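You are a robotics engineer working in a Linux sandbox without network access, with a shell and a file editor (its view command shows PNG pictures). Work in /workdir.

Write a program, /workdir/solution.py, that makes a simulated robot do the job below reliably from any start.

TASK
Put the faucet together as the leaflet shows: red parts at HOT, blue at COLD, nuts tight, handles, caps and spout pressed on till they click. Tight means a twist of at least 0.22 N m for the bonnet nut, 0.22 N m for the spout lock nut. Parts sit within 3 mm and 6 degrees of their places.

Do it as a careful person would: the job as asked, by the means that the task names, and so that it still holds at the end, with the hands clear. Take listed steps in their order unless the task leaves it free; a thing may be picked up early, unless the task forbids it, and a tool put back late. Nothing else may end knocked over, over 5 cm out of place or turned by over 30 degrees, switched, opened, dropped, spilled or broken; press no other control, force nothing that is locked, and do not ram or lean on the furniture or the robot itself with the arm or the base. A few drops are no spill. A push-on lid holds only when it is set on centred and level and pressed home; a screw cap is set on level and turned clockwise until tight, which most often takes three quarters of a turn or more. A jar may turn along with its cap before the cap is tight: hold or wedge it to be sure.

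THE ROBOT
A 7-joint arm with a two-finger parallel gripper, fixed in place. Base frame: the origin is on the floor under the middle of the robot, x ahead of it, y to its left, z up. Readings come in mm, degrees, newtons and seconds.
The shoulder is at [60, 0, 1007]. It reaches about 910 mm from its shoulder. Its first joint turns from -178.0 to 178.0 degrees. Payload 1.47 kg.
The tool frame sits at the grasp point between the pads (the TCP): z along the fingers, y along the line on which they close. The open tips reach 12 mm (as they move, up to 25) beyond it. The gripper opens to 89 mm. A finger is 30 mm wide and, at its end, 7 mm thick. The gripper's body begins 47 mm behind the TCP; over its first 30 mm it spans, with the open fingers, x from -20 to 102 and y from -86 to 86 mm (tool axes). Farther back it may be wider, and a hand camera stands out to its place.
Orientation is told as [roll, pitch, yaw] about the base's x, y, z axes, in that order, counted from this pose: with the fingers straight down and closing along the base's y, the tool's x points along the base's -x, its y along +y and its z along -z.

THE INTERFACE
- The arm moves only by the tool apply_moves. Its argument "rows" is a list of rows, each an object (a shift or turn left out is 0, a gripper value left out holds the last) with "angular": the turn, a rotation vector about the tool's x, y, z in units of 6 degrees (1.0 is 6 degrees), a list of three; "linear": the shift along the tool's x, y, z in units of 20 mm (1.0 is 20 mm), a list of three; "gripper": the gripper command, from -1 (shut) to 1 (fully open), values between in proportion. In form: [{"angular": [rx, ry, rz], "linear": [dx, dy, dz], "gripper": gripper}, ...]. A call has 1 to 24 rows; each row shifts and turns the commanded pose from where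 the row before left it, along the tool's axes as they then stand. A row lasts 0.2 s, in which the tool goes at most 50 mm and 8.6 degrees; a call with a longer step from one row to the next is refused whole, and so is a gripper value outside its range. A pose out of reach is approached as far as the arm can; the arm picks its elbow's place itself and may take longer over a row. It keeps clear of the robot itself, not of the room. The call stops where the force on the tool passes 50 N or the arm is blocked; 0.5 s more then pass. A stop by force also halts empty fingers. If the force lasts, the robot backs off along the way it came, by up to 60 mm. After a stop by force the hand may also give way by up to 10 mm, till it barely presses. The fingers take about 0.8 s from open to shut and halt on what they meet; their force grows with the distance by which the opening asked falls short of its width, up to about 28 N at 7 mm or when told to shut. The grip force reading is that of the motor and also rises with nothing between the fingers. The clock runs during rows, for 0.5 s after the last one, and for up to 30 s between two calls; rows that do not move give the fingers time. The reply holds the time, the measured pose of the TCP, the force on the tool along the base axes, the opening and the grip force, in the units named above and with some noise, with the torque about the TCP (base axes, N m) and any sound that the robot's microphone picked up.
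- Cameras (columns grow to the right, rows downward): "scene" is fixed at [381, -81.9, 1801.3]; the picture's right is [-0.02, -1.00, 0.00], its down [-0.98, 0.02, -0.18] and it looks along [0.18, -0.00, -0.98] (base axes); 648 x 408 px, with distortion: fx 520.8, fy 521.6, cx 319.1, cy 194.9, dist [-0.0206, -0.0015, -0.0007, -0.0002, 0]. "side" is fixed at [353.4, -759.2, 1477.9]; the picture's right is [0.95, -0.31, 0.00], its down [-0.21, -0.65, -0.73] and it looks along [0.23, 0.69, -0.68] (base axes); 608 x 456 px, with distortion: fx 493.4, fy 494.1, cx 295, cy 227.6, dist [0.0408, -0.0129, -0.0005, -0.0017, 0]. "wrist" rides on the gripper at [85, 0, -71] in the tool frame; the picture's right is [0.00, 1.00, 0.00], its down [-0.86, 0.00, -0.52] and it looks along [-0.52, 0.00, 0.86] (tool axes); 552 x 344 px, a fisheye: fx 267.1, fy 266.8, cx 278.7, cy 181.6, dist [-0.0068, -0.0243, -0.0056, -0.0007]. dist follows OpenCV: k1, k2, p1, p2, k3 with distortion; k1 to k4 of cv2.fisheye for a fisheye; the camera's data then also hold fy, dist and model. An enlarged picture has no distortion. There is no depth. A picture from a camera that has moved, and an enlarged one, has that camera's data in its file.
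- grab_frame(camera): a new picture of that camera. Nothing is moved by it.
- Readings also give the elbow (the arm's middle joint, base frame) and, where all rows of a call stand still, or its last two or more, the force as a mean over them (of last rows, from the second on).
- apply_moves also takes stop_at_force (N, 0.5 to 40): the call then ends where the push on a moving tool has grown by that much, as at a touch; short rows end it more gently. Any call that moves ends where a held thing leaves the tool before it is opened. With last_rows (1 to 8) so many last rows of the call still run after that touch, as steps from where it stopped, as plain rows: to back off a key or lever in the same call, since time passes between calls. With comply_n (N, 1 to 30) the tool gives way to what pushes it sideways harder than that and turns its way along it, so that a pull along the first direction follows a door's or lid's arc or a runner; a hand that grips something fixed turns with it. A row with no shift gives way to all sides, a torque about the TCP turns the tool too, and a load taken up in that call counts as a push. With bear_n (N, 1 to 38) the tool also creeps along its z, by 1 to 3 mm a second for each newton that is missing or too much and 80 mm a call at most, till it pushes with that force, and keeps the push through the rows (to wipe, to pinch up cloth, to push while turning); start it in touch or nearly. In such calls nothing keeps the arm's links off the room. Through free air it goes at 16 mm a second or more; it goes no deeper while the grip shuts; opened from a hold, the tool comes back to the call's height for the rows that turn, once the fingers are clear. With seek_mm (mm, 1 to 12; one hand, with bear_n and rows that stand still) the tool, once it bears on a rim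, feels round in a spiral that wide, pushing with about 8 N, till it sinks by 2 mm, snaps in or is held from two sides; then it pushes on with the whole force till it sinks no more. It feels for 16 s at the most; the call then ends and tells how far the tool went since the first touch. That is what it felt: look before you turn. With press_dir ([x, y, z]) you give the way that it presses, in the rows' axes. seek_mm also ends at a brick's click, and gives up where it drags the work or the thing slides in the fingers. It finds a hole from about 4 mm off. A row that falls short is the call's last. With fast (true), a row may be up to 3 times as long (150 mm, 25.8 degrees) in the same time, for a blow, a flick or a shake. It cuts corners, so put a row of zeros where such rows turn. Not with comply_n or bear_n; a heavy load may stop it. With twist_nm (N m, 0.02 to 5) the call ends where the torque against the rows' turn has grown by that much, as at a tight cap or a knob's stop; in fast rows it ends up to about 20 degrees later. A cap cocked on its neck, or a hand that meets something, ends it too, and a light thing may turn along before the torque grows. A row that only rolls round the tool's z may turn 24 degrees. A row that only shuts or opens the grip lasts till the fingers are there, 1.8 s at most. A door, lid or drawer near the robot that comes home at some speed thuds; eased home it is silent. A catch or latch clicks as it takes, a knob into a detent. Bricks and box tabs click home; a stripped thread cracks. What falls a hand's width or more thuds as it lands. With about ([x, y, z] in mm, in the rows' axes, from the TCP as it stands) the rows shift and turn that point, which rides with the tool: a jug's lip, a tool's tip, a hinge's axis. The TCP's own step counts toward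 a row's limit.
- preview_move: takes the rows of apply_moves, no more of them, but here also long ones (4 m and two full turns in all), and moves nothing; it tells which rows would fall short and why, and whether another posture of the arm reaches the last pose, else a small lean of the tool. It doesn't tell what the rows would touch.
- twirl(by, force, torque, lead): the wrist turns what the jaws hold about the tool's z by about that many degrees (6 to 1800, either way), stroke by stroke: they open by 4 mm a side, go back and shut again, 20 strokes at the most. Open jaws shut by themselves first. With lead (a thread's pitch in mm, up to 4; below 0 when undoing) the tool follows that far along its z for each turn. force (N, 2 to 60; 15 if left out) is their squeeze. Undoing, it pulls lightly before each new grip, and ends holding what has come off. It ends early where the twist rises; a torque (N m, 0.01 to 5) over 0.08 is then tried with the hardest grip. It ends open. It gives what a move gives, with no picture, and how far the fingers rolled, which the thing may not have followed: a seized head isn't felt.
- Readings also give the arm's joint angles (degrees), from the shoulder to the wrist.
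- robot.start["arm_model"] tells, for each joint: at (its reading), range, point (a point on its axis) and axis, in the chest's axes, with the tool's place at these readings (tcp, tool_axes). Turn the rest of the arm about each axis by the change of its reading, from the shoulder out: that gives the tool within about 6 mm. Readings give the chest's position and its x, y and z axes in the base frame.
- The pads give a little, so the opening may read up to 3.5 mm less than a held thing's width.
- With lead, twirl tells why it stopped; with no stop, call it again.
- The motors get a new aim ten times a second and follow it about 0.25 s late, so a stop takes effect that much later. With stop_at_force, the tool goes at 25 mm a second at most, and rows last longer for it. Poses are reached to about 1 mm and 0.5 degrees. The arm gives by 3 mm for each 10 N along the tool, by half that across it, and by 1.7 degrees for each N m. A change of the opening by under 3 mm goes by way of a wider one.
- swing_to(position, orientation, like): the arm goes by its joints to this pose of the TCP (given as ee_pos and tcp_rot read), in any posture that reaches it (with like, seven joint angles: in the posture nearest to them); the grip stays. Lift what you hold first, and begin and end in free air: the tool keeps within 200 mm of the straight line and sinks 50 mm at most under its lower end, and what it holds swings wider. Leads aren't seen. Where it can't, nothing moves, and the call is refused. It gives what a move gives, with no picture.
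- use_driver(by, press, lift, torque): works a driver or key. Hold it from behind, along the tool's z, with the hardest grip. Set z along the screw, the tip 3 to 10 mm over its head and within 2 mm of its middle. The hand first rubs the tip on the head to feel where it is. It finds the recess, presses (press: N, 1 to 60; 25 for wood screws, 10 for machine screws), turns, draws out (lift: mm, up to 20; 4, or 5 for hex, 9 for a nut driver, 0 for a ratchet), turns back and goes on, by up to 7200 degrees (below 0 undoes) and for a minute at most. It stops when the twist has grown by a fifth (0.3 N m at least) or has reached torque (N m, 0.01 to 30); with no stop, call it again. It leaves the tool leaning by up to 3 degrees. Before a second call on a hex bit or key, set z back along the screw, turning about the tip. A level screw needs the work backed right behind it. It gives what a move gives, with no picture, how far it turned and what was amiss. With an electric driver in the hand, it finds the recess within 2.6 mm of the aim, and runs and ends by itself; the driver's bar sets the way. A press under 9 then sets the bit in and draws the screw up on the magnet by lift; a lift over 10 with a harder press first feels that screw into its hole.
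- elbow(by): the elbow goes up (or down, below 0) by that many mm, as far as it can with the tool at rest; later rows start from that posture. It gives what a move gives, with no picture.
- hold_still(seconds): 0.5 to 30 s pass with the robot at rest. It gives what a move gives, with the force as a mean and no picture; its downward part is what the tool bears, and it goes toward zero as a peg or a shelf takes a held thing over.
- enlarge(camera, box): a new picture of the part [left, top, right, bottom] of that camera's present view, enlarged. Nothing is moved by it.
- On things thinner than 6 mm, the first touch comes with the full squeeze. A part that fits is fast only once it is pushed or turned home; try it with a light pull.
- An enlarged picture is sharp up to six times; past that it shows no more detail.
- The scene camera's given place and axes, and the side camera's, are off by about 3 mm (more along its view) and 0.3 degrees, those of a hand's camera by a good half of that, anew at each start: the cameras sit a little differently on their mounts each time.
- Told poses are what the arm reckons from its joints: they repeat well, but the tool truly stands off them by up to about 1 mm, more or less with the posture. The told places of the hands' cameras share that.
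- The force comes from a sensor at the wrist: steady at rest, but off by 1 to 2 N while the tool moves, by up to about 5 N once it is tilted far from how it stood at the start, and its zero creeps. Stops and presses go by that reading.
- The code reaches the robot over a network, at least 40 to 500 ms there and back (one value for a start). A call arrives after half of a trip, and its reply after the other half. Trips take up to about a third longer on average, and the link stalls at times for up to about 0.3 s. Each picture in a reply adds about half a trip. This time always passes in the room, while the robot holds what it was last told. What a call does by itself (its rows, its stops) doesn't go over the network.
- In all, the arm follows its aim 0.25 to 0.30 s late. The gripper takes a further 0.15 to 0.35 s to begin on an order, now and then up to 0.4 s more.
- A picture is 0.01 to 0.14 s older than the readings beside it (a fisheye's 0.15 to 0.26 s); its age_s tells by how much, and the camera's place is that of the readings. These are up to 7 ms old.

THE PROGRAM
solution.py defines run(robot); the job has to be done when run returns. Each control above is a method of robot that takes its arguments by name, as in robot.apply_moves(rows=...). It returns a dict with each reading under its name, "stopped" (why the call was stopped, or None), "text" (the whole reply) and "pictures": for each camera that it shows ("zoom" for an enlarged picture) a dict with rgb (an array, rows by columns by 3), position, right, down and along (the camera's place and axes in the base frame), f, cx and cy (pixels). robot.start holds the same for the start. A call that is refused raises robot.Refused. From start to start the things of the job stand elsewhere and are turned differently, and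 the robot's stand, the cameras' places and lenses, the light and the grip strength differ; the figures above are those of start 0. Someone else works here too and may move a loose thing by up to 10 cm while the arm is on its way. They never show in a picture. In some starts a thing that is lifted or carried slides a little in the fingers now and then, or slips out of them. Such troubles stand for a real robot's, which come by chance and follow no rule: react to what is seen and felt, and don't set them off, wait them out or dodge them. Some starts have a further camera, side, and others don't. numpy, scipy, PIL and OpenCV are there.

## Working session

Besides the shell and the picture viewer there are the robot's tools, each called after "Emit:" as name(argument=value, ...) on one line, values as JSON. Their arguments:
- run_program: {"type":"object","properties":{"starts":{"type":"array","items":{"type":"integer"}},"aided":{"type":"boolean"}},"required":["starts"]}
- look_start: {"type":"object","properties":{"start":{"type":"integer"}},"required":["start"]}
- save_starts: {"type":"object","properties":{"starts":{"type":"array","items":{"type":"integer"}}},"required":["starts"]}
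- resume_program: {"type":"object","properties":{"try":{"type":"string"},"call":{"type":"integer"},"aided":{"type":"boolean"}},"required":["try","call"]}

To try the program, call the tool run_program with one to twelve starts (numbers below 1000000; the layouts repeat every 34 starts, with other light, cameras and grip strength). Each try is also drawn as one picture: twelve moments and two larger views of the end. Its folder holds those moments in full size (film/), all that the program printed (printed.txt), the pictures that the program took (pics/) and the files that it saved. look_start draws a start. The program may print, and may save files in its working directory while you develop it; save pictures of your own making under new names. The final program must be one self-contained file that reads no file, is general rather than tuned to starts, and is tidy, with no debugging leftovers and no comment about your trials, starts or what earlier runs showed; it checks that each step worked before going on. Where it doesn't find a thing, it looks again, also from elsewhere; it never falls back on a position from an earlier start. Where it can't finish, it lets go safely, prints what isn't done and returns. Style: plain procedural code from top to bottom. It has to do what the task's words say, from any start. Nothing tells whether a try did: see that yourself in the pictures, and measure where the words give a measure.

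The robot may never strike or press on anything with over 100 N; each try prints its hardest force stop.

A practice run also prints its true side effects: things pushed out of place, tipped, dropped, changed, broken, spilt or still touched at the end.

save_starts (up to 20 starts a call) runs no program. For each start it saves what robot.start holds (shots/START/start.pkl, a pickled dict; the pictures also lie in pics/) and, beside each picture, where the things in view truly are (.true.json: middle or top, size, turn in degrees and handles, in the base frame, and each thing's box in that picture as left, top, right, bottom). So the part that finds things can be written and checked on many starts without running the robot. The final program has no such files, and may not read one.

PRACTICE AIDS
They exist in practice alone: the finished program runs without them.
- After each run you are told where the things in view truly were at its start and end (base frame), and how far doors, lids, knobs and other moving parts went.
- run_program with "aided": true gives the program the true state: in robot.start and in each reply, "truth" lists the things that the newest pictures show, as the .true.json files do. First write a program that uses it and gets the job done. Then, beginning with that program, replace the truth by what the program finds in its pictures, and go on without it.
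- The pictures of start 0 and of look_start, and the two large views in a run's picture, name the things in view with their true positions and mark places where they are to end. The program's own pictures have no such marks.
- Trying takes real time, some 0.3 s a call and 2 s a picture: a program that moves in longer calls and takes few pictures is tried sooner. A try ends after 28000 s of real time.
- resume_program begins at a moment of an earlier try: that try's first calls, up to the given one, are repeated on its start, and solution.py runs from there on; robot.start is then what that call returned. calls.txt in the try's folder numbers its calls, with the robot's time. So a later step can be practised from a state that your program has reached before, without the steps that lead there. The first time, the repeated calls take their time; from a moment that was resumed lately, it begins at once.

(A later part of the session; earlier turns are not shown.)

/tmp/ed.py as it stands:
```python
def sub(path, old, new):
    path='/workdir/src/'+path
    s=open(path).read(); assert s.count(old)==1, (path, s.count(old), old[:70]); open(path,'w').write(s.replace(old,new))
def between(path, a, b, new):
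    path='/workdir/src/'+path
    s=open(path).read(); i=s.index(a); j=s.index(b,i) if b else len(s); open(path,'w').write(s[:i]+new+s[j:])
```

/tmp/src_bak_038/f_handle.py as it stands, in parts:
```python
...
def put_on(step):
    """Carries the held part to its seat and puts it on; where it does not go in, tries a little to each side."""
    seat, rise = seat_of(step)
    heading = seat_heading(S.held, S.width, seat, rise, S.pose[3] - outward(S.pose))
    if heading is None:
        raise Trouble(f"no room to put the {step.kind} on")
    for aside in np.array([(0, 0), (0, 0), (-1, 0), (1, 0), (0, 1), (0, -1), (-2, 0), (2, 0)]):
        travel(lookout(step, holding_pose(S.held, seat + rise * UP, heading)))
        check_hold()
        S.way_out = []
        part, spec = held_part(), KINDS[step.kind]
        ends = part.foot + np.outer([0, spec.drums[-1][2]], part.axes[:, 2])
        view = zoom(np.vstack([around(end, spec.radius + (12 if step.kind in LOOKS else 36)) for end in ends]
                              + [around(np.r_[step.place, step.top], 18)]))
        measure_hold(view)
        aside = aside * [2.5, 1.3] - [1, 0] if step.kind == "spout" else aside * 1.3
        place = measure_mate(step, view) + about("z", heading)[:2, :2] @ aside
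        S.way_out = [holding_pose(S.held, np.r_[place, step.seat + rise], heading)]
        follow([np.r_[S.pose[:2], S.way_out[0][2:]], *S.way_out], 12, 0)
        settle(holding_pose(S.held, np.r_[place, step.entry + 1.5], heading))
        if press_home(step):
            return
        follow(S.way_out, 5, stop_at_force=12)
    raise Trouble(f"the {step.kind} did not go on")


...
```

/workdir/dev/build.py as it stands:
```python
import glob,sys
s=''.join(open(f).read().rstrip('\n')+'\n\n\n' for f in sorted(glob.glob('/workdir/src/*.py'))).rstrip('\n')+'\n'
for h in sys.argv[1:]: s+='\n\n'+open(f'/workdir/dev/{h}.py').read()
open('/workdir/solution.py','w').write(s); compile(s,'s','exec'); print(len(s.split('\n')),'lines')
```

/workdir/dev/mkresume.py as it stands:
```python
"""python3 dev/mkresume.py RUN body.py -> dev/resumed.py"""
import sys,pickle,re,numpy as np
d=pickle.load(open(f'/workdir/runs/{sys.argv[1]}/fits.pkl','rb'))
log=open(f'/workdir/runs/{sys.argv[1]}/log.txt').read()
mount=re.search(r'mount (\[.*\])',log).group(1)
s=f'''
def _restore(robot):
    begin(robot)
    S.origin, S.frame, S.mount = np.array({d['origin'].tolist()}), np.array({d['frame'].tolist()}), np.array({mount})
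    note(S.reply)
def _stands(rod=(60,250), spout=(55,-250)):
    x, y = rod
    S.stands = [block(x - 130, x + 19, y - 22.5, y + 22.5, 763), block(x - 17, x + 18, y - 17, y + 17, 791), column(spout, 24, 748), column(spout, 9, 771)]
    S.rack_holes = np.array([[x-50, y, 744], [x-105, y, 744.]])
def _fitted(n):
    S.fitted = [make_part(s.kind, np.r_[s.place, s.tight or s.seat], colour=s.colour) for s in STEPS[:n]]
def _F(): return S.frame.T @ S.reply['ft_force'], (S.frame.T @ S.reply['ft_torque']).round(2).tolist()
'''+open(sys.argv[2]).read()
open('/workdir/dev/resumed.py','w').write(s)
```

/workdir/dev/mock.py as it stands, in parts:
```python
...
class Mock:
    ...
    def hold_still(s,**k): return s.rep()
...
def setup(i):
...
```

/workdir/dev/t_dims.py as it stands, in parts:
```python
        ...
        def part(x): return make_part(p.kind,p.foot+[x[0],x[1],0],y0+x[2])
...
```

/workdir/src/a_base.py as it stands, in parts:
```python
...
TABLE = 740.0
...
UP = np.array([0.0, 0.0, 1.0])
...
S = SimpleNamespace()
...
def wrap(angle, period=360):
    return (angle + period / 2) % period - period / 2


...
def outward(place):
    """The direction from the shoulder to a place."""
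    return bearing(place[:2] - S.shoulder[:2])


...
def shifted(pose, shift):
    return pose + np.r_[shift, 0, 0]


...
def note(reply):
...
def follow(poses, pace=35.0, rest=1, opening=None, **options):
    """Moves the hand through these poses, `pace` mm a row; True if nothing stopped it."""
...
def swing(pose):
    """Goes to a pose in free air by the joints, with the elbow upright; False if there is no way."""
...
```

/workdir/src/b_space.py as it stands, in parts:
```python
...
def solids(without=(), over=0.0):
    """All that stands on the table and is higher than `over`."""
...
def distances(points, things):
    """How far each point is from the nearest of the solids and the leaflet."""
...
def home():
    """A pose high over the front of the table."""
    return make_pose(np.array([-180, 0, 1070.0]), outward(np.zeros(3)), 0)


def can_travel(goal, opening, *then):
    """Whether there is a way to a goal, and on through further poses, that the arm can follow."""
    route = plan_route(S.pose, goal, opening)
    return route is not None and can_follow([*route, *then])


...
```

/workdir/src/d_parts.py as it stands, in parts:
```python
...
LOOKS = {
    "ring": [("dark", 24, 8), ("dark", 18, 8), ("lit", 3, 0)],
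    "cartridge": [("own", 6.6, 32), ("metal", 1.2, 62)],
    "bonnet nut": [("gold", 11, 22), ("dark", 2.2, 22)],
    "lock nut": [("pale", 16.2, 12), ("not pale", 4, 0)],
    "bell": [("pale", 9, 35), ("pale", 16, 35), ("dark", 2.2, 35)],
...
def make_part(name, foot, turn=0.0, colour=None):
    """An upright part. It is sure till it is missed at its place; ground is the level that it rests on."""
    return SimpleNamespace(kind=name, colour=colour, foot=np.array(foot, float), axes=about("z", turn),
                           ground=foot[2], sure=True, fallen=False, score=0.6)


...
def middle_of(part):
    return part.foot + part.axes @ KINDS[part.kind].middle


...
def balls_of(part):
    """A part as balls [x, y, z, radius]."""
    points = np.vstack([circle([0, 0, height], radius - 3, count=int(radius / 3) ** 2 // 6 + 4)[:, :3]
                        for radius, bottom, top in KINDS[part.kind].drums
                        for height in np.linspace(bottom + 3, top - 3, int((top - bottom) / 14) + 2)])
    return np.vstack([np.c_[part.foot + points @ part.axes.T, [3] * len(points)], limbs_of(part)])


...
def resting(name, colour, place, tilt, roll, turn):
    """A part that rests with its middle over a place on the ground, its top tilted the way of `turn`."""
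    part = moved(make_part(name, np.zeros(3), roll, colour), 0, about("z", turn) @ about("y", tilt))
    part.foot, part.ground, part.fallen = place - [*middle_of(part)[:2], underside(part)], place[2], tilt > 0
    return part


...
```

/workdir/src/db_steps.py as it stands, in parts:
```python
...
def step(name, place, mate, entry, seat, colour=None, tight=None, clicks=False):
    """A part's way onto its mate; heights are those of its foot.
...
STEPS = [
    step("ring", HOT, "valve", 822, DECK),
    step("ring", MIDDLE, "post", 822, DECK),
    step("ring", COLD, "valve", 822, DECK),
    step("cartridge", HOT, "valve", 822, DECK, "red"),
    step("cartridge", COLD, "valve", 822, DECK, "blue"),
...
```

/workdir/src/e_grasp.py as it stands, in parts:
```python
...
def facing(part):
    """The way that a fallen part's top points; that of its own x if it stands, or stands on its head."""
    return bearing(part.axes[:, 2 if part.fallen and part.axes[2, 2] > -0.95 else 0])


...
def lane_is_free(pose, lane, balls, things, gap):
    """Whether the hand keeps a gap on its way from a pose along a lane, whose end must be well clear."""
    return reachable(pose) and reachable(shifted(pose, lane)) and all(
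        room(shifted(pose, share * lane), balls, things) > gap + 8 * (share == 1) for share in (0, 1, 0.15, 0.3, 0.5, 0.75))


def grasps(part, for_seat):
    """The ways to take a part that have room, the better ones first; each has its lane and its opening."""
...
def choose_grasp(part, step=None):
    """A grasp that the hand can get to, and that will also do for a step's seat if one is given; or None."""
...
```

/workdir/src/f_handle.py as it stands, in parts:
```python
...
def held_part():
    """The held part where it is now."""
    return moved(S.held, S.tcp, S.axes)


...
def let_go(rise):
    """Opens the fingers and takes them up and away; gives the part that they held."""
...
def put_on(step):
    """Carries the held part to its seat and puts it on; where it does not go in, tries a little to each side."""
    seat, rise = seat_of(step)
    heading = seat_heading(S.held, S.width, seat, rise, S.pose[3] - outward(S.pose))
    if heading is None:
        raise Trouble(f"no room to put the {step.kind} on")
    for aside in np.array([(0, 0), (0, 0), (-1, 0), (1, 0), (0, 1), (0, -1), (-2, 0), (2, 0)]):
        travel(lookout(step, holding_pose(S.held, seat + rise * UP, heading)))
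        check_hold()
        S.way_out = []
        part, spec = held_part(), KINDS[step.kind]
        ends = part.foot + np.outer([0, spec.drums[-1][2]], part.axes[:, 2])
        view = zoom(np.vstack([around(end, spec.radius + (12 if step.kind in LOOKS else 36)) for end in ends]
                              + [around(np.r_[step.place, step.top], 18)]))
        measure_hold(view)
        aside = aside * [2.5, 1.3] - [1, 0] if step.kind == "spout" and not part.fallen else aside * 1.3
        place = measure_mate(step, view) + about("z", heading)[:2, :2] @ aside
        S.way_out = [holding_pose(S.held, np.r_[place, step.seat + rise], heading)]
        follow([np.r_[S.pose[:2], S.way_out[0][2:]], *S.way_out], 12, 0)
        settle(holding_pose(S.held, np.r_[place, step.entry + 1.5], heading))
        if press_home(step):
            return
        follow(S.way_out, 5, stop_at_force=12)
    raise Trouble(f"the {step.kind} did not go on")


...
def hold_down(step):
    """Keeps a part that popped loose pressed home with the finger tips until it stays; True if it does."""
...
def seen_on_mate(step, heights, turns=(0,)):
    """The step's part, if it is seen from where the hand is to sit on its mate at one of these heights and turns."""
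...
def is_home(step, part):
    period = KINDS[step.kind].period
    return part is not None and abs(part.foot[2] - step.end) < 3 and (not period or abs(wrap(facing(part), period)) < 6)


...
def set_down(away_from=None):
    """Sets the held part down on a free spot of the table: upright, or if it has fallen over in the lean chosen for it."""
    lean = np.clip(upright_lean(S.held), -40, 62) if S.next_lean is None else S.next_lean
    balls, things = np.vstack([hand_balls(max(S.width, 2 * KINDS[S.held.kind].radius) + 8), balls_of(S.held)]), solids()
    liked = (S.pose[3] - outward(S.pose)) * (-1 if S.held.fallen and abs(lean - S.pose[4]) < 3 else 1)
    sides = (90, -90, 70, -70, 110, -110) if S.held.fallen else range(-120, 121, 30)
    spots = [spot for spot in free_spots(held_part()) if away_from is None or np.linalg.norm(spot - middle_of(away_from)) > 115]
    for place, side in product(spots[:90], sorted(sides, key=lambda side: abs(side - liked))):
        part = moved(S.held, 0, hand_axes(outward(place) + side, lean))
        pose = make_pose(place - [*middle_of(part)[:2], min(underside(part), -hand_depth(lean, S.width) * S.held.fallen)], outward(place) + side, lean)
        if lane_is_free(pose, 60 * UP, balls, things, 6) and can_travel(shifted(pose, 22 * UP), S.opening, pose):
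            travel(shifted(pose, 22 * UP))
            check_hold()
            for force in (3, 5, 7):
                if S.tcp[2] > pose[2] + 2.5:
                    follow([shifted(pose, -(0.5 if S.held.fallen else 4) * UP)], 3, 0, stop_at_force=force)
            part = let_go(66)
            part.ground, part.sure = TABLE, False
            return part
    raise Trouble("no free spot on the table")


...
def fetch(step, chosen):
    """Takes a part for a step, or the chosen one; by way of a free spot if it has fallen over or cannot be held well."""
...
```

View /workdir/pics/m.png

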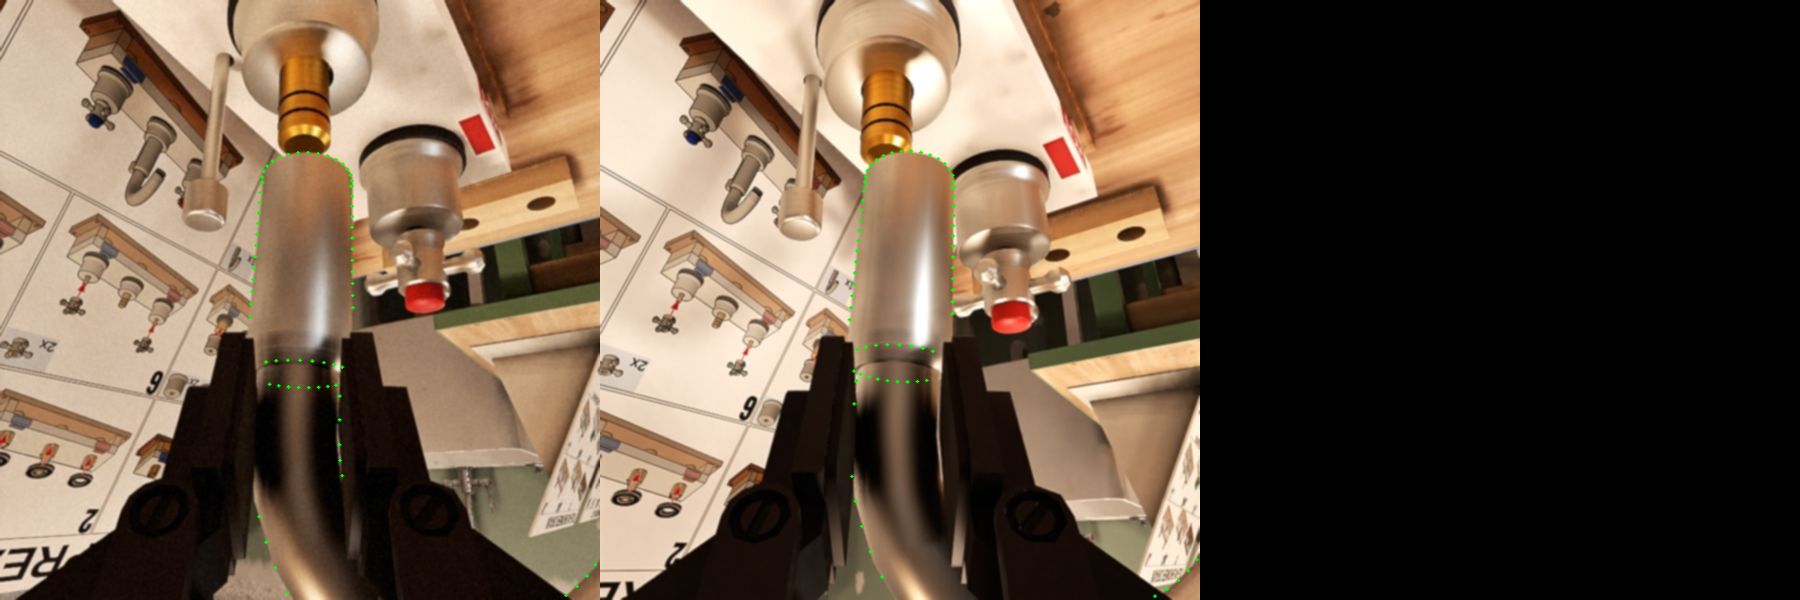

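```bash
cd /workdir; cat > /tmp/e1.py <<'E'
exec(open('/tmp/ed.py').read())
sub('f_handle.py','''- [1, 0] if step.kind == "spout" and not part.fallen else aside * 1.3''','''- [1, 0] if step.kind == "spout" else aside * 1.3''')
E
python3 /tmp/e1.py; cat dev/mock.py; grep deck runs/035_start13/log.txt | head -1;  cut -c1-230 runs/053_start13/log.txt | awk '$1>1572 && $1<1839' | grep -v "fit \|swing\|swung" | head -20
```

```text
import sys,pickle,time,glob; sys.path.insert(0,'/workdir/dev')
import geo
for f in sorted(glob.glob('/workdir/src/*.py')): exec(open(f).read())
np.set_printoptions(suppress=True,linewidth=200,precision=1)
NAMES={'base ring':'ring','red cartridge':'cartridge','blue cartridge':'cartridge','tall trim bell':'bell','low spout collar':'collar','bonnet nut':'bonnet nut','cross handle':'handle','red index cap':'cap','blue index cap':'cap','spout lock nut':'lock nut','lift rod':'rod'}
class Mock:
    def __init__(s,i):
        s.start=pickle.load(open(f'/workdir/shots/{i}/start.pkl','rb')); s.p=np.array(s.start['ee_pos']); s.R=about('xyz',s.start['tcp_rot'])@FINGERS_DOWN; s.o=88.8; s.rows=0
    def rep(s): return {'opening':s.o,'chest position':[0,0,1007],'ee_pos':s.p.copy(),'tcp_rot':Rotation.from_matrix(s.R@FINGERS_DOWN).as_euler('xyz',degrees=True),'text':'','stopped':None,'ft_force':np.zeros(3),'joint angles':[0,0,0,100,0,70,0]}
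    def preview_move(s,rows): return {'text':''}
    def hold_still(s,**k): return s.rep()
    def grab_frame(s,camera): return s.start
    def swing_to(s,position,orientation,like): s.p=np.array(position); s.R=about('xyz',orientation)@FINGERS_DOWN; return s.rep()
    def apply_moves(s,rows,**k):
        for r in rows:
            s.rows+=1; l=np.array(r.get('linear',[0,0,0]))*20; a=np.array(r.get('angular',[0,0,0]))*6
            assert np.linalg.norm(l)<=50 and np.linalg.norm(a)<=8.6
            s.p=s.p+s.R@l; s.R=s.R@Rotation.from_rotvec(a,degrees=True).as_matrix()
            if 'gripper' in r: s.o=(r['gripper']+1)*44.4
        return s.rep()
def setup(i):
    m=Mock(i); begin(m); o,yaw,R=geo.deckframe(i); move_frame(o,np.degrees(yaw))
    swing(make_pose(np.array([-150, 0, 1080.0]), outward(np.zeros(3)), 10))
    L=[]
    for t in geo.alltruth(i):
        if t['name'] in NAMES:
            c=S.frame.T@(np.array(t['centre'])-S.origin)
            L.append(make_part(NAMES[t['name']],[c[0],c[1],744 if t['name']=='lift rod' else 740],t['yaw']-bearing(S.frame[:,0]),t['name'].split()[0] if t['name'].split()[0] in('red','blue') else None))
    L.append(make_part('spout',[55,-250,748])); S.loose=L; x,y=60,250
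    S.stands=[block(x - 130, x + 19, y - 22.5, y + 22.5, 763), block(x - 17, x + 18, y - 17, y + 17, 791),column((55,-250),24,748),column((55,-250),9,771)]
    return m
    18  deck [553.4 314.9   0. ] 44.8 shoulder [-572.   124.5 1007.1] mount [-1.75, 0.17, -0.7, -0.08, 0.02, 0.19]
  1615   finds [('spout', [27, -94, 812], 92, 0.92), ('spout', [77, -102, 754], 92, 0.91), ('spout', [45, 71, 812], 92, 0.87), ('spout', [48, 107, 812], 92, 0.83), ('spout', [48, 161, 754], 92, 0.65), ('spout', [-113, -28, 754], 9
  1630   identify 54  spout mid [ 27.4 -93.6 812. ] tilt 92 facing 0 under 798.0 score 0.92 -> None 21s
  1664   identify 55  spout mid [  77.4 -102.1  754. ] tilt 92 facing 0 under 740.0 score 0.91 -> None 26s
  1695   identify 56  spout mid [ 44.9  70.9 812. ] tilt 92 facing 0 under 798.0 score 0.87 -> None 27s
  1725   identify 57  spout mid [ 48.3 107.2 812. ] tilt 92 facing 0 under 798.0 score 0.83 -> None 27s
  1756   identify 58  spout mid [ 48.  161.1 754. ] tilt 92 facing 0 under 740.0 score 0.65 -> None 31s
  1787   identify 59  spout mid [-112.8  -28.1  754. ] tilt 92 facing 0 under 740.0 score 0.63 ->  spout mid [-151.9   11.5  755.1] tilt 91 facing 85 under 740.0 score 0.50 29s
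  1787  survey [('spout', [-112, -53, 755], 0.5)] missing []
  1787  == STEP spout on the middle post real 1147 calls 140
  1787   pick spout [-112.2  -53.4  754.6] pose [-104.    19.1  772.3   85.5    0. ] side 0 slack 15  spout mid [-151.9   11.5  755.1] tilt 91 facing 85 under 740.0 score 0.50 depth 7 hold (21, 73, 0) next 0
  1812   picked open 27.5 grip 22.0 held [-72.6  -2.4  16.8] j [21.6, 20.8, 10.2, 126.4, -5.9, 33.2, -93.4]
  1828   set down  spout mid [-164.5  -50.5  755.6] tilt 91 facing -113 under 740.4 score 0.50 pose [-212.2  -41.9  838.1 -113.3    0. ] j [41.9, -1.7, -21.9, 142.3, -1.0, 39.4, 89.3]
```

```bash
cd /workdir; cat > /tmp/t5.py <<'E'
exec(open('/workdir/dev/mock.py').read())
for i in map(int,sys.argv[1:]):
  m=setup(i); S.loose=[]; S.fitted=[make_part(s.kind, np.r_[s.place, s.end], colour=s.colour) for s in STEPS[:16]]
  print(i,S.shoulder)
  for roll in (90,-90):
    for mid in ((-168,10),(-165,-120),(-165,140)):
      out=[]
      for f in range(-180,180,15):
        p=resting('spout',None,np.array([*mid,740.]),92.7,roll,f); S.loose=[p]
        g=choose_grasp(p,STEPS[16])
        if g: out.append(round(wrap(f+180-outward(p.foot))))
      print('  ',roll,mid,sorted(out))
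E
ls shots | tr '\n' ' '; python3 /tmp/t5.py 13 0
```

```text
0 1 10 11 12 13 14 15 16 17 18 19 2 3 4 5 6 7 8 9 13 [-572.9  127.7 1007. ]
   90 (-168, 10) [-114, -96, -79, -64, -48, 32, 45, 57, 70, 84, 97, 111]
   90 (-165, -120) [-81, -65, -50, -35, 19, 32, 45, 58, 71, 84, 98, 112, 127]
   90 (-165, 140) [-154, -135, -117, -99, -82, -66, -51, 42, 55, 68, 81]
   -90 (-168, 10) [-81, -68, -55, -43, 51, 66, 82, 99, 116, 135, 153]
   -90 (-165, -120) [-56, -43, -30, 37, 52, 67, 83, 100, 117, 135, 153]
   -90 (-165, 140) [-97, -84, -71, -58, -45, 48, 63, 79, 95, 113, 131]
0 [-655.  120. 1007.]
   90 (-168, 10) [-119, -101, -85, -69, -54, -39, -25, 16, 29, 42, 55, 68, 81, 95, 109]
   90 (-165, -120) [-87, -71, -56, -41, -27, -13, 1, 14, 27, 40, 54, 67, 80, 94]
   90 (-165, 140) [-136, -119, -101, -85, -69, -53, -39, 16, 29, 42, 55, 68, 81]
   -90 (-168, 10) [-86, -72, -59, -46, -33, -20, 34, 49, 64, 80, 96, 113, 131]
   -90 (-165, -120) [-61, -47, -34, -21, -8, 6, 19, 34, 48, 63, 79, 95, 112]
   -90 (-165, 140) [-99, -86, -72, -59, -46, -33, -20, 34, 49, 64, 80, 96, 113, 131]
```

```bash
cd /workdir; cat > /tmp/e1.py <<'E'
exec(open('/tmp/ed.py').read())
sub('f_handle.py','''(90, -90, 70, -70, 110, -110) if S.held.fallen''','''(90, -90, 70, -70, 110, -110, 55, -55, 125, -125) if S.held.fallen''')
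sub('f_handle.py','''        if lane_is_free(pose, 60 * UP, balls, things, 6) and can_travel(shifted(pose, 22 * UP), S.opening, pose):
''','''        part.foot, part.ground = pose[:3] + part.foot, TABLE
        if lane_is_free(pose, 60 * UP, balls, things, 6) and (part.kind in LOOKS or not part.fallen or any(grasps(part, True))) \\
                and can_travel(shifted(pose, 22 * UP), S.opening, pose):
''')
E
python3 /tmp/e1.py; cat > /tmp/t5.py <<'E'
exec(open('/workdir/dev/mock.py').read())
def look_closely(p): pass
def check_hold(): pass
def look_anew(p): return p
rng=np.random.default_rng(0)
for i in map(int,sys.argv[1:]):
  m=setup(i); S.loose=[]; out=[]; t=time.time()
  for k in range(14):
    name,n,rest=(('spout',16,(92.7,rng.choice([90,-90]))),('rod',15,(87.6,0)))[k%2]
    S.fitted=[make_part(s.kind, np.r_[s.place, s.end], colour=s.colour) for s in STEPS[:n]]
    swing(home()); S.held=None
    while True:
        p=resting(name,None,np.array([rng.uniform(-190,-90),rng.uniform(-230,200),740.]),*rest,rng.uniform(-180,180)); S.loose=[]
        b=balls_of(p)
        if (distances(b[:,:3],solids())-b[:,3]).min()>0: break
    S.loose=[p]; picks=[0]; _take=take
    def take(a,b): picks[0]+=1; _take(a,b)
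    try: fetch(STEPS[n],None); out.append(f'{name[0]}{picks[0]}')
    except Trouble as e: out.append(f'{name} {middle_of(p)[:2].round()} {facing(p):.0f} {picks[0]} {e}')
    take=_take
  print(i,S.shoulder,out,'%.0fs'%(time.time()-t))
E
python3 /tmp/t5.py 13 0 5 7 & python3 /tmp/t5.py 2 3 16 19; wait
```

```text
13 [-572.9  127.7 1007. ] ['s1', 'r2', 's1', 'r2', 's2', 'r1', 's1', 'r2', 's2', 'r2', 's2', 'r1', 's2', 'r1'] 14s
0 [-655.  120. 1007.] ['s1', 'r1', 's1', 'r1', 's1', 'r1', 's2', 'r2', 's1', 'r2', 's1', 'r1', 's2', 'r2'] 8s
5 [-672.6  127.  1007. ] ['s1', 'r2', 's1', 'r2', 's1', 'r2', 's1', 'r1', 's2', 'r2', 's2', 'r2', 's1', 'r1'] 8s
7 [-572.9  177.2 1007. ] ['s2', 'r2', 's1', 'r1', 's2', 'r2', 's1', 'r2', 's2', 'r2', 's1', 'r1', 's2', 'r1'] 15s
2 [-572.9   27.3 1007. ] ['s2', 'r2', 's1', 'r2', 's2', 'r2', 's1', 'r1', 's2', 'r2', 's2', 'r1', 's2', 'r2'] 13s
3 [-572.9  177.2 1007. ] ['s1', 'r1', 's1', 'r1', 's1', 'r1', 's2', 'r2', 's1', 'r2', 's1', 'r1', 's2', 'r2'] 10s
16 [-672.6   77.5 1007. ] ['s1', 'r2', 's1', 'r2', 's1', 'r2', 's1', 'r1', 's2', 'r2', 's2', 'r2', 's1', 'r1'] 8s
19 [-672.6  177.9 1007. ] ['s2', 'r2', 's1', 'r1', 's2', 'r2', 's2', 'r2', 's2', 'r2', 's1', 'r1', 's1', 'r1'] 16s
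```

```bash
cd /workdir; python3 dev/build.py hooks resumed
```

```text
1966 lines
```

Emit:
resume_program(try="035_start13", call=576)

```text
start 13: the program ran to its end; ended at 1421 s after 55 calls; force stops 0; side effects: none; picture: runs/054_start13/film.png
truly, at the start (base frame, mm): base ring middle [294.0, 242.0, 744.0], turned -59.0 degrees; base ring middle [441.0, 181.0, 744.0], turned 21.0 degrees; base ring middle [576.0, -16.0, 744.0], turned 178.0 degrees; red cartridge middle [396.0, 280.0, 771.0], turned 57.0 degrees; tall trim bell middle [405.0, 433.0, 757.0], turned -54.0 degrees; blue cartridge middle [326.0, 372.0, 771.0], turned 111.0 degrees; tall trim bell middle [517.0, 46.0, 757.0], turned 54.0 degrees; low spout collar middle [509.0, 227.0, 751.0], turned -42.0 degrees; lift rod middle [421.0, 534.0, 805.0], turned -45.0 degrees; bonnet nut middle [372.0, 217.0, 751.0], turned 30.0 degrees; cross handle middle [264.0, 410.0, 753.0], turned -58.0 degrees; red index cap middle [426.0, 338.0, 747.0], turned -148.0 degrees; bonnet nut middle [475.0, 110.0, 751.0], turned -44.0 degrees; cross handle middle [573.0, 107.0, 753.0], turned -53.0 degrees; blue index cap middle [523.0, 141.0, 747.0], turned -111.0 degrees; spout lock nut middle [454.0, 267.0, 746.0], turned -45.0 degrees
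truly, at the end (base frame, mm): base ring middle [555.0, 315.0, 802.0], turned -73.0 degrees; base ring middle [483.0, 387.0, 802.0], turned 37.0 degrees; base ring middle [626.0, 243.0, 802.0], turned -152.0 degrees; tall trim bell middle [483.0, 386.0, 823.0], turned -70.0 degrees; tall trim bell middle [626.0, 243.0, 823.0], turned 72.0 degrees; low spout collar middle [555.0, 315.0, 817.0], turned -37.0 degrees; lift rod middle [582.0, 341.0, 813.0], turned -68.0 degrees; cross handle middle [483.0, 387.0, 859.0], turned -45.0 degrees; red index cap middle [483.0, 387.0, 874.0], turned -136.0 degrees; cross handle middle [627.0, 243.0, 859.0], turned -43.0 degrees; blue index cap middle [627.0, 243.0, 874.0], turned -106.0 degrees; faucet spout middle [526.0, 284.0, 896.0], turned -43.0 degrees; faucet leaflet middle [677.0, 438.0, 873.0], turned -44.0 degrees
True
```

```bash
cd /workdir; cat > dev/brief.sh <<'E'
#!/bin/bash
cut -c1-${2:-200} runs/$1*/log.txt | grep -v "settle\|measure_mate" | awk '/fitted (spout|rod|handle|cap)/{if(p)next;p=1;print;next}{p=0;print}'
E
chmod +x dev/brief.sh; dev/brief.sh 054 | head -50
```

```text
  1325   identify 1  spout mid [-144. -145.  754.] tilt 92 facing 117 under 740.0 score 0.60 ->  spout mid [-143.7 -144.7  753.7] tilt 93 facing 116 under 740.0 score 0.69 22s
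  1325  == STEP spout on the middle post real 24 calls 6
  1325   pick spout [ -76.7 -180.8  757.4] pose [-114.8 -103.7  772.4  -64.3   61. ] side -10 slack 14  spout mid [-143.7 -144.7  753.7] tilt 93 facing 116 under 740.0 score 0.69 depth 5 hold (21, 73,
  1346     fit 2 look_closely spout at [ -77.3 -179.2  757.4] d [ 0.4 -0.4  0. ] rot [ 0.  -0.   0.3] share 0.72 n 115
  1353   picked open 21.2 grip 22.4 held [28.7 -1.  82.5] j [102.2, 78.0, -60.6, 118.7, 155.3, -4.4, -59.5]
  1363     fit 3 fitted spout at [ -0.1  -1.2 871. ] d [ 0.7 -0.7 -0.4] rot [ 0.4  0.6 -0.7] share 0.58 n 71
  1369    lower 4 gap 2.0 F [-1.6 -0.2 -4.2] xy [0.8 1.1] 
  1377  swing from [123.9, 27.6, -117.5, 111.0, 24.4, 83.3, -20.6]
  1381  swung True [26.5, -13.2, 0.7, 113.9, 0.1, 79.3, -5.3]
  1384     fit 9 seen_on_mate spout at [ -0.2  -0.3 829.6] d [-0.2 -0.3 -0.4] rot [ 0.   0.  -1.1] share 0.56 n 142
  1384   pick spout [ -0.2  -0.3 829.6] pose [-12.6  10.6 947.7 -37.1  24. ] side 0 slack 14
  1389     fit 10 look_closely spout at [ -0.4   2.1 829.6] d [-0.3  0.4  0. ] rot [0.  0.  0.2] share 0.70 n 102
  1395   picked open 20.8 grip 21.6 held [-32.6   1.2 114.9] j [35.7, 7.5, 0.4, 118.5, -20.0, 34.4, 42.8]
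  1401    ease left 0.1 push [-0.4  0.1 -2.5]
  1407    lower 4 gap 2.2 F [-1.2 -0.4 -2. ] xy [1.2 1.3] 
  1410     ~ ['heard: snap'] F [ 2.8 -4.9 -2.6] open 20.8 pose [-14.8  -0.8 946.7   0.5  24.2]
  1410    lower 11 gap 0.5 F [ 2.8 -4.9 -2.6] xy [ 2.5 -0.9] click
  1411    lower 3 gap 0.6 F [ 0.2 -3.  -1.9] xy [ 2.4 -1.3] click
  1417     fit 11 seen_on_mate spout at [  0.2   0.2 828.1] d [0.2 0.2 0.1] rot [0.  0.  1.1] share 0.77 n 142
```

```bash
cd /workdir; cat > /tmp/body.py <<'E'
def run(robot):
    _restore(robot); _stands(); _fitted(11); S.off_centre=[0.0]
    step=STEPS[11]
    S.loose=[make_part('handle',np.r_[step.place,step.end])]
    print(S.pose, S.opening)
    print(hold_down(step), S.pose)
    note(robot.hold_still(seconds=20)); print(S.clicked, is_home(step, seen_on_mate(step,[step.end])))
    part=S.loose[0]; g=choose_grasp(part,step); take(part,g); f=S.force.copy()
    follow([shifted(S.pose,3*UP)],1,2,stop_at_force=5); print('pull',S.force-f, held_part().foot, S.clicked); let_go(45)
E
python3 dev/mkresume.py 038_start46 /tmp/body.py; python3 dev/build.py hooks resumed
```

```text
1966 lines
```

Emit:
resume_program(try="038_start46", call=302)

```text
start 46: the program ran to its end; ended at 1077 s after 30 calls; force stops 0; side effects: none; picture: runs/055_start46/film.png
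truly, at the start (base frame, mm): base ring middle [391.0, 452.0, 744.0], turned 123.0 degrees; base ring middle [495.0, 197.0, 744.0], turned -134.0 degrees; base ring middle [722.0, 46.0, 744.0], turned -147.0 degrees; red cartridge middle [410.0, 576.0, 771.0], turned 89.0 degrees; tall trim bell middle [318.0, 399.0, 757.0], turned -67.0 degrees; blue cartridge middle [430.0, 404.0, 771.0], turned 51.0 degrees; tall trim bell middle [606.0, 184.0, 757.0], turned 144.0 degrees; low spout collar middle [578.0, 273.0, 751.0], turned -56.0 degrees; lift rod middle [491.0, 605.0, 805.0], turned -45.0 degrees; bonnet nut middle [417.0, 328.0, 751.0], turned 169.0 degrees; cross handle middle [490.0, 508.0, 753.0], turned 20.0 degrees; red index cap middle [476.0, 378.0, 747.0], turned 145.0 degrees; bonnet nut middle [555.0, 132.0, 751.0], turned -93.0 degrees; cross handle middle [680.0, 122.0, 753.0], turned -24.0 degrees; blue index cap middle [629.0, 241.0, 747.0], turned -60.0 degrees; spout lock nut middle [525.0, 326.0, 746.0], turned 70.0 degrees
truly, at the end (base frame, mm): base ring middle [554.0, 457.0, 802.0], turned 111.0 degrees; base ring middle [626.0, 385.0, 802.0], turned -125.0 degrees; base ring middle [697.0, 314.0, 802.0], turned -14.0 degrees; tall trim bell middle [555.0, 457.0, 823.0], turned -82.0 degrees; blue cartridge middle [698.0, 313.0, 829.0], turned -73.0 degrees; tall trim bell middle [697.0, 314.0, 823.0], turned 46.0 degrees; low spout collar middle [625.0, 386.0, 817.0], turned -50.0 degrees; lift rod middle [491.0, 605.0, 805.0], turned -45.0 degrees; cross handle middle [554.0, 457.0, 860.0], turned 45.0 degrees; red index cap middle [476.0, 378.0, 747.0], turned 145.0 degrees; cross handle middle [680.0, 122.0, 753.0], turned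 -24.0 degrees; blue index cap middle [629.0, 241.0, 747.0], turned -60.0 degrees; faucet spout middle [811.0, 217.0, 817.0], turned -45.0 degrees; faucet leaflet middle [752.0, 512.0, 873.0], turned -45.0 degrees; light leaflet middle [895.0, 655.0, 873.0], turned 135.0 degrees
[ -2.6 103.7 923.9 135.2 -11.4] 51.5
True [ -3.8 105.6 930.6 135.3 -11.2]
True True
pull [ 1.8 -0.1 -3.2] [  0.6 102.  848.9] False
```

```bash
cd /workdir; dev/brief.sh 055 | head -50
```

```text
   892     ~ ['heard: snap'] F [-3.   0.4 10.8] open 0.0 pose [ -2.9 105.3 897.8 135.3 -11.8]
   926     ~ ['heard: pop'] F [0.2 0.4 0.4] open 0.0 pose [ -4.3 103.9 930.5 135.4 -11.1]
   930     ~ ['heard: snap'] F [-3.1  0.4 11. ] open 0.0 pose [ -2.9 105.7 897.6 135.4 -11.8]
   964     ~ ['heard: pop'] F [0.3 0.3 0.5] open 0.0 pose [ -3.8 104.4 930.7 135.3 -11.2]
   968     ~ ['heard: snap'] F [-3.   0.5 10.9] open 0.0 pose [ -3.2 105.7 897.4 135.  -11.5]
  1001     ~ ['heard: pop'] F [0.2 0.4 0.5] open 0.0 pose [ -4.1 104.5 930.2 135.4 -11.2]
  1006     ~ ['heard: snap'] F [-5.3 -0.1 11.8] open 0.0 pose [ -3.8 104.9 897.8 135.1 -11.4]
  1061     fit 1 seen_on_mate handle at [  0.1 101.8 845.9] d [ 0.1  0.2 -0.1] rot [ 0.   0.  -0.1] share 0.84 n 112
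  1061   pick handle [  0.  101.6 846. ] pose [  0.  101.6 874.8  45.    0. ] side 0 slack 14
  1066     fit 2 look_closely handle at [  0.3 101.7 846. ] d [0.3 0.1 0. ] rot [0.  0.  0.5] share 0.89 n 112
  1072     ~ ['heard: pop'] F [-0.4  0.7  3.2] open 43.2 pose [  0.6 101.9 875.8  45.5   0.2]
  1072   picked open 43.2 grip 27.9 held [ 0.1  0.  28.7] j [31.8, 47.6, 18.5, 64.4, -14.3, 69.9, -41.1]
```

```bash
cd /workdir; cat > /tmp/t6.py <<'E'
import glob,re
for d in sorted(glob.glob('/workdir/runs/03[3-8]_start*')):
    try: L=open(d+'/log.txt').read()
    except: continue
    parts=re.split(r'== STEP ',L)
    info={}
    for p in parts[1:]:
        title=p.split(' real')[0]
        info.setdefault(title,[]).append(p)
    for side,col in (('HOT','red'),('COLD','blue')):
        ps=info.get(f'handle at {side}')
        if not ps: continue
        p=ps[-1]; pop='pop' in p
        lows=re.findall(r'lower (\d+) gap (\S+) F \[(.*?)\] xy \[(.*?)\] (click)?',p)
        if not lows: continue
        k=next((i for i,l in enumerate(lows) if l[4]),len(lows)-1)
        pose=re.findall(r'settle miss .* pose \[(.*?)\]',p)[-1].split()
        c=info.get(f'{col} cartridge at {side}',[''])[-1]
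        cl=re.findall(r'lower (\d+) gap (\S+) F \[(.*?)\] xy \[(.*?)\]',c)
        cp=re.findall(r'settle miss .* pose \[(.*?)\]',c)
        st=re.findall(r'measure_mate stem at .* d \[(.*?)\]',p)
        n=info.get(f'bonnet nut at {side}',[''])[-1]
        roll=re.findall(r'rolled (?:by )?(\d+)',n)
        print('POP' if pop else '   ',d[-11:].replace('start',''),side[0],'h',pose[3],pose[4],'|',' '.join(f'{l[0]}:{l[1]}' for l in lows[:k+1][-3:]),'F',' '.join(lows[k][2].split()),'| stem',' '.join(st[-1].split()[:2]) if st else '','| cart',cp and cp[-1].split()[4],cl and cl[-1][1],'| roll',roll)
E
python3 /tmp/t6.py | sort | awk 'NR%2==0 || /POP/'
```

```text
    /034_2 C h 44.9 -1.2 | 4:0.4 F -0.9 0.6 -1.7 | stem -0.3 -0.4 | cart 11.7 0.4 | roll []
    /034_3 H h -45.3 -0.7 | 4:-0.1 F 0. 0.4 1.9 | stem 1.9 0.1 | cart 0.5 -0.2 | roll []
    /034_4 H h 45. -0.5 | 4:0.7 F 0.1 0.4 -0.7 | stem -0.1 0.1 | cart -0.7 -0.1 | roll []
    /034_6 H h 44.7 -0.4 | 4:12.1 4:13.8 4:0.2 F 1.6 -0.7 -4.4 | stem -1.2 -0.3 | cart -0.3 -0.1 | roll []
    /035_8 H h -44.8 -0. | 4:12.1 4:0.3 F 0.1 0.4 -0.8 | stem 1.1 -0.3 | cart 0.1 -0.2 | roll []
    /035_9 H h 44.6 -0.4 | 4:0.1 F 2.1 1.4 -1.6 | stem -0.2 0. | cart 0.1 -0.3 | roll []
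    033_40 C h -45.3 0.5 | 4:0.1 F -1.3 0.3 -1.8 | stem -0.7 0.5 | cart -0.1 -0.2 | roll []
    033_46 H h 135.2 -11.7 | 4:13.2 4:1.3 11:0.0 F 0.6 0.4 0.8 | stem -0.1 0.6 | cart 0.1 0.0 | roll []
    035_10 H h 45. -0.5 | 4:0.7 F 0.6 0.5 -1.3 | stem -0.1 -0.5 | cart -0. -0.1 | roll []
    035_13 H h 45. -0.5 | 4:0.4 F -3. 0.9 -2.2 | stem -0.6 -0.7 | cart -0.1 0.2 | roll []
    035_14 H h 134.9 -0.2 | 4:0.3 F 0.2 1.2 -0.4 | stem 0.4 -0.4 | cart 0.3 -0.0 | roll []
    035_16 H h 44.7 10.5 | 4:0.5 F 0.4 1.8 -1.7 | stem 0.2 -0.2 | cart -0.1 -0.1 | roll []
    038_37 H h -45.2 -0.8 | 4:-0.3 F 1.6 -0.7 -1.8 | stem 0.5 0.8 | cart 0.2 -0.6 | roll []
    038_68 C h -44.9 0.3 | 4:0.3 F -1.8 0.4 -1. | stem -0.1 0.5 | cart -0.8 -0.4 | roll []
    038_69 C h -45. 11.2 | 4:1.0 F 1.6 -1.5 -0.2 | stem 0.4 0.1 | cart -11.8 -0.2 | roll []
    038_70 C h -45.1 -0.6 | 4:0.3 F -0. -0.4 -1.9 | stem -0.5 0.7 | cart 11. -3.3 | roll []
    038_71 H h -44.6 -0.5 | 4:0.1 F 3. -1.2 -1.2 | stem -1. 0.4 | cart -0.1 -0.0 | roll []
    038_72 H h 45.4 -0.3 | 4:0.7 F -0.3 -0.4 -1.2 | stem -1. -0.3 | cart -0. -0.1 | roll []
    038_73 H h -45.1 4.7 | 4:0.9 F 5. -1.8 -2.8 | stem -0.8 -0.2 | cart 12.1 1.1 | roll []
    038_74 H h -45.1 -0.3 | 4:12.0 4:12.3 4:0.2 F 3.5 0.5 -2.3 | stem 0.1 -0.3 | cart -0.3 -0.2 | roll []
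    038_75 H h -44.9 10.7 | 4:0.5 F -1.5 -0.8 -0.2 | stem 0.3 0.1 | cart 0.3 0.1 | roll []
POP /034_2 H h -45.2 -0.5 | 4:0.1 11:0.1 F 0.6 -2.6 -0.4 | stem 0.5 1. | cart 0.1 -0.0 | roll []
POP 033_35 C h -44.8 11.2 | 4:0.5 11:0.5 F -0.9 -1.3 0.3 | stem 1. 0.9 | cart -12.4 0.2 | roll []
POP 033_37 C h 45.3 10. | 4:12.5 4:12.5 4:-0.4 F 0.2 -0.6 -2.2 | stem -0.5 0.5 | cart -22.3 -0.7 | roll []
POP 033_37 H h -45.2 -0.2 | 4:12.1 4:13.0 4:-0.7 F 4.7 -2.9 -1.6 | stem -0.8 0.9 | cart 0.2 -0.4 | roll []
POP 033_40 H h 45.4 -0.5 | 4:13.2 4:0.2 F -0.6 1.4 -1.4 | stem -0.2 -0.7 | cart 0.2 0.5 | roll []
POP 038_46 H h 135.1 -11.8 | 4:12.6 4:0.8 F 2.9 0.4 0.7 | stem -0.6 0.1 | cart 0.2 0.4 | roll []
POP 038_70 H h 45.1 -0.4 | 4:13.0 4:1.5 F 3.5 0.6 -0.5 | stem -0.9 -0.2 | cart -0.5 -0.4 | roll []
```

```bash
cd /workdir; cat runs/*/log.txt | grep -o "heard: [^']*" | sort | uniq -c | sort -rn; for r in 034_start2 033_start35 033_start37 033_start40 038_start46 038_start70; do echo == $r; grep "STEP \(handle\|.*cap\|spout\)\|heard: \(snap\|pop\)" runs/$r/log.txt | sed -e 's/real.*//' -e "s/ F \[.*//" -e "s/ *~ \['heard://" | tr -s ' ' | tr '\n' ';'; echo; done
```

```text
    328 heard: snap
    169 heard: pop
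     11 heard: thud
      4 heard: thud, thud
      1 heard: thud, thud, thud
== 034_start2
 1008 == STEP handle at HOT ; 1081 == STEP handle at HOT ; 1120 snap']; 1124 pop']; 1125 == STEP handle at COLD ; 1238 == STEP handle at COLD ; 1266 snap']; 1269 == STEP red cap at HOT ; 1332 == STEP red cap at HOT ; 1398 == STEP red cap at HOT ; 1465 == STEP red cap at HOT ; 1530 == STEP red cap at HOT ; 1597 == STEP red cap at HOT ;
== 033_start35
 765 == STEP handle at HOT ; 788 snap']; 791 == STEP handle at COLD ; 816 snap']; 819 pop']; 820 == STEP red cap at HOT ; 843 snap']; 847 == STEP blue cap at COLD ; 873 snap']; 914 == STEP spout on the middle post ; 950 snap'];
== 033_start37
 1023 == STEP handle at HOT ; 1065 snap']; 1067 pop']; 1068 == STEP handle at COLD ; 1110 snap']; 1112 pop']; 1113 == STEP red cap at HOT ; 1136 snap']; 1140 == STEP blue cap at COLD ; 1162 snap']; 1309 == STEP spout on the middle post ; 1500 == STEP spout on the middle post ; 1615 == STEP spout on the middle post ; 1729 == STEP spout on the middle post ; 1834 == STEP spout on the middle post ; 1951 == STEP spout on the middle post ;
== 033_start40
 913 == STEP handle at HOT ; 952 snap']; 954 pop']; 955 == STEP handle at COLD ; 982 snap']; 985 == STEP red cap at HOT ; 1012 snap']; 1016 == STEP blue cap at COLD ; 1085 snap']; 1128 == STEP spout on the middle post ; 1248 snap'];
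== 038_start46
 842 == STEP handle at HOT ; 881 snap']; 882 pop']; 884 == STEP handle at COLD ; 912 snap']; 915 == STEP red cap at HOT ; 939 snap']; 944 == STEP blue cap at COLD ; 967 snap']; 1010 == STEP spout on the middle post ; 1047 snap'];
== 038_start70
 874 == STEP handle at HOT ; 903 snap']; 905 pop']; 906 == STEP handle at COLD ; 932 snap']; 935 == STEP red cap at HOT ; 958 snap']; 962 == STEP blue cap at COLD ; 984 snap']; 1024 == STEP spout on the middle post ; 1112 == STEP spout on the middle post ; 1192 snap']; 1193 pop'];
```

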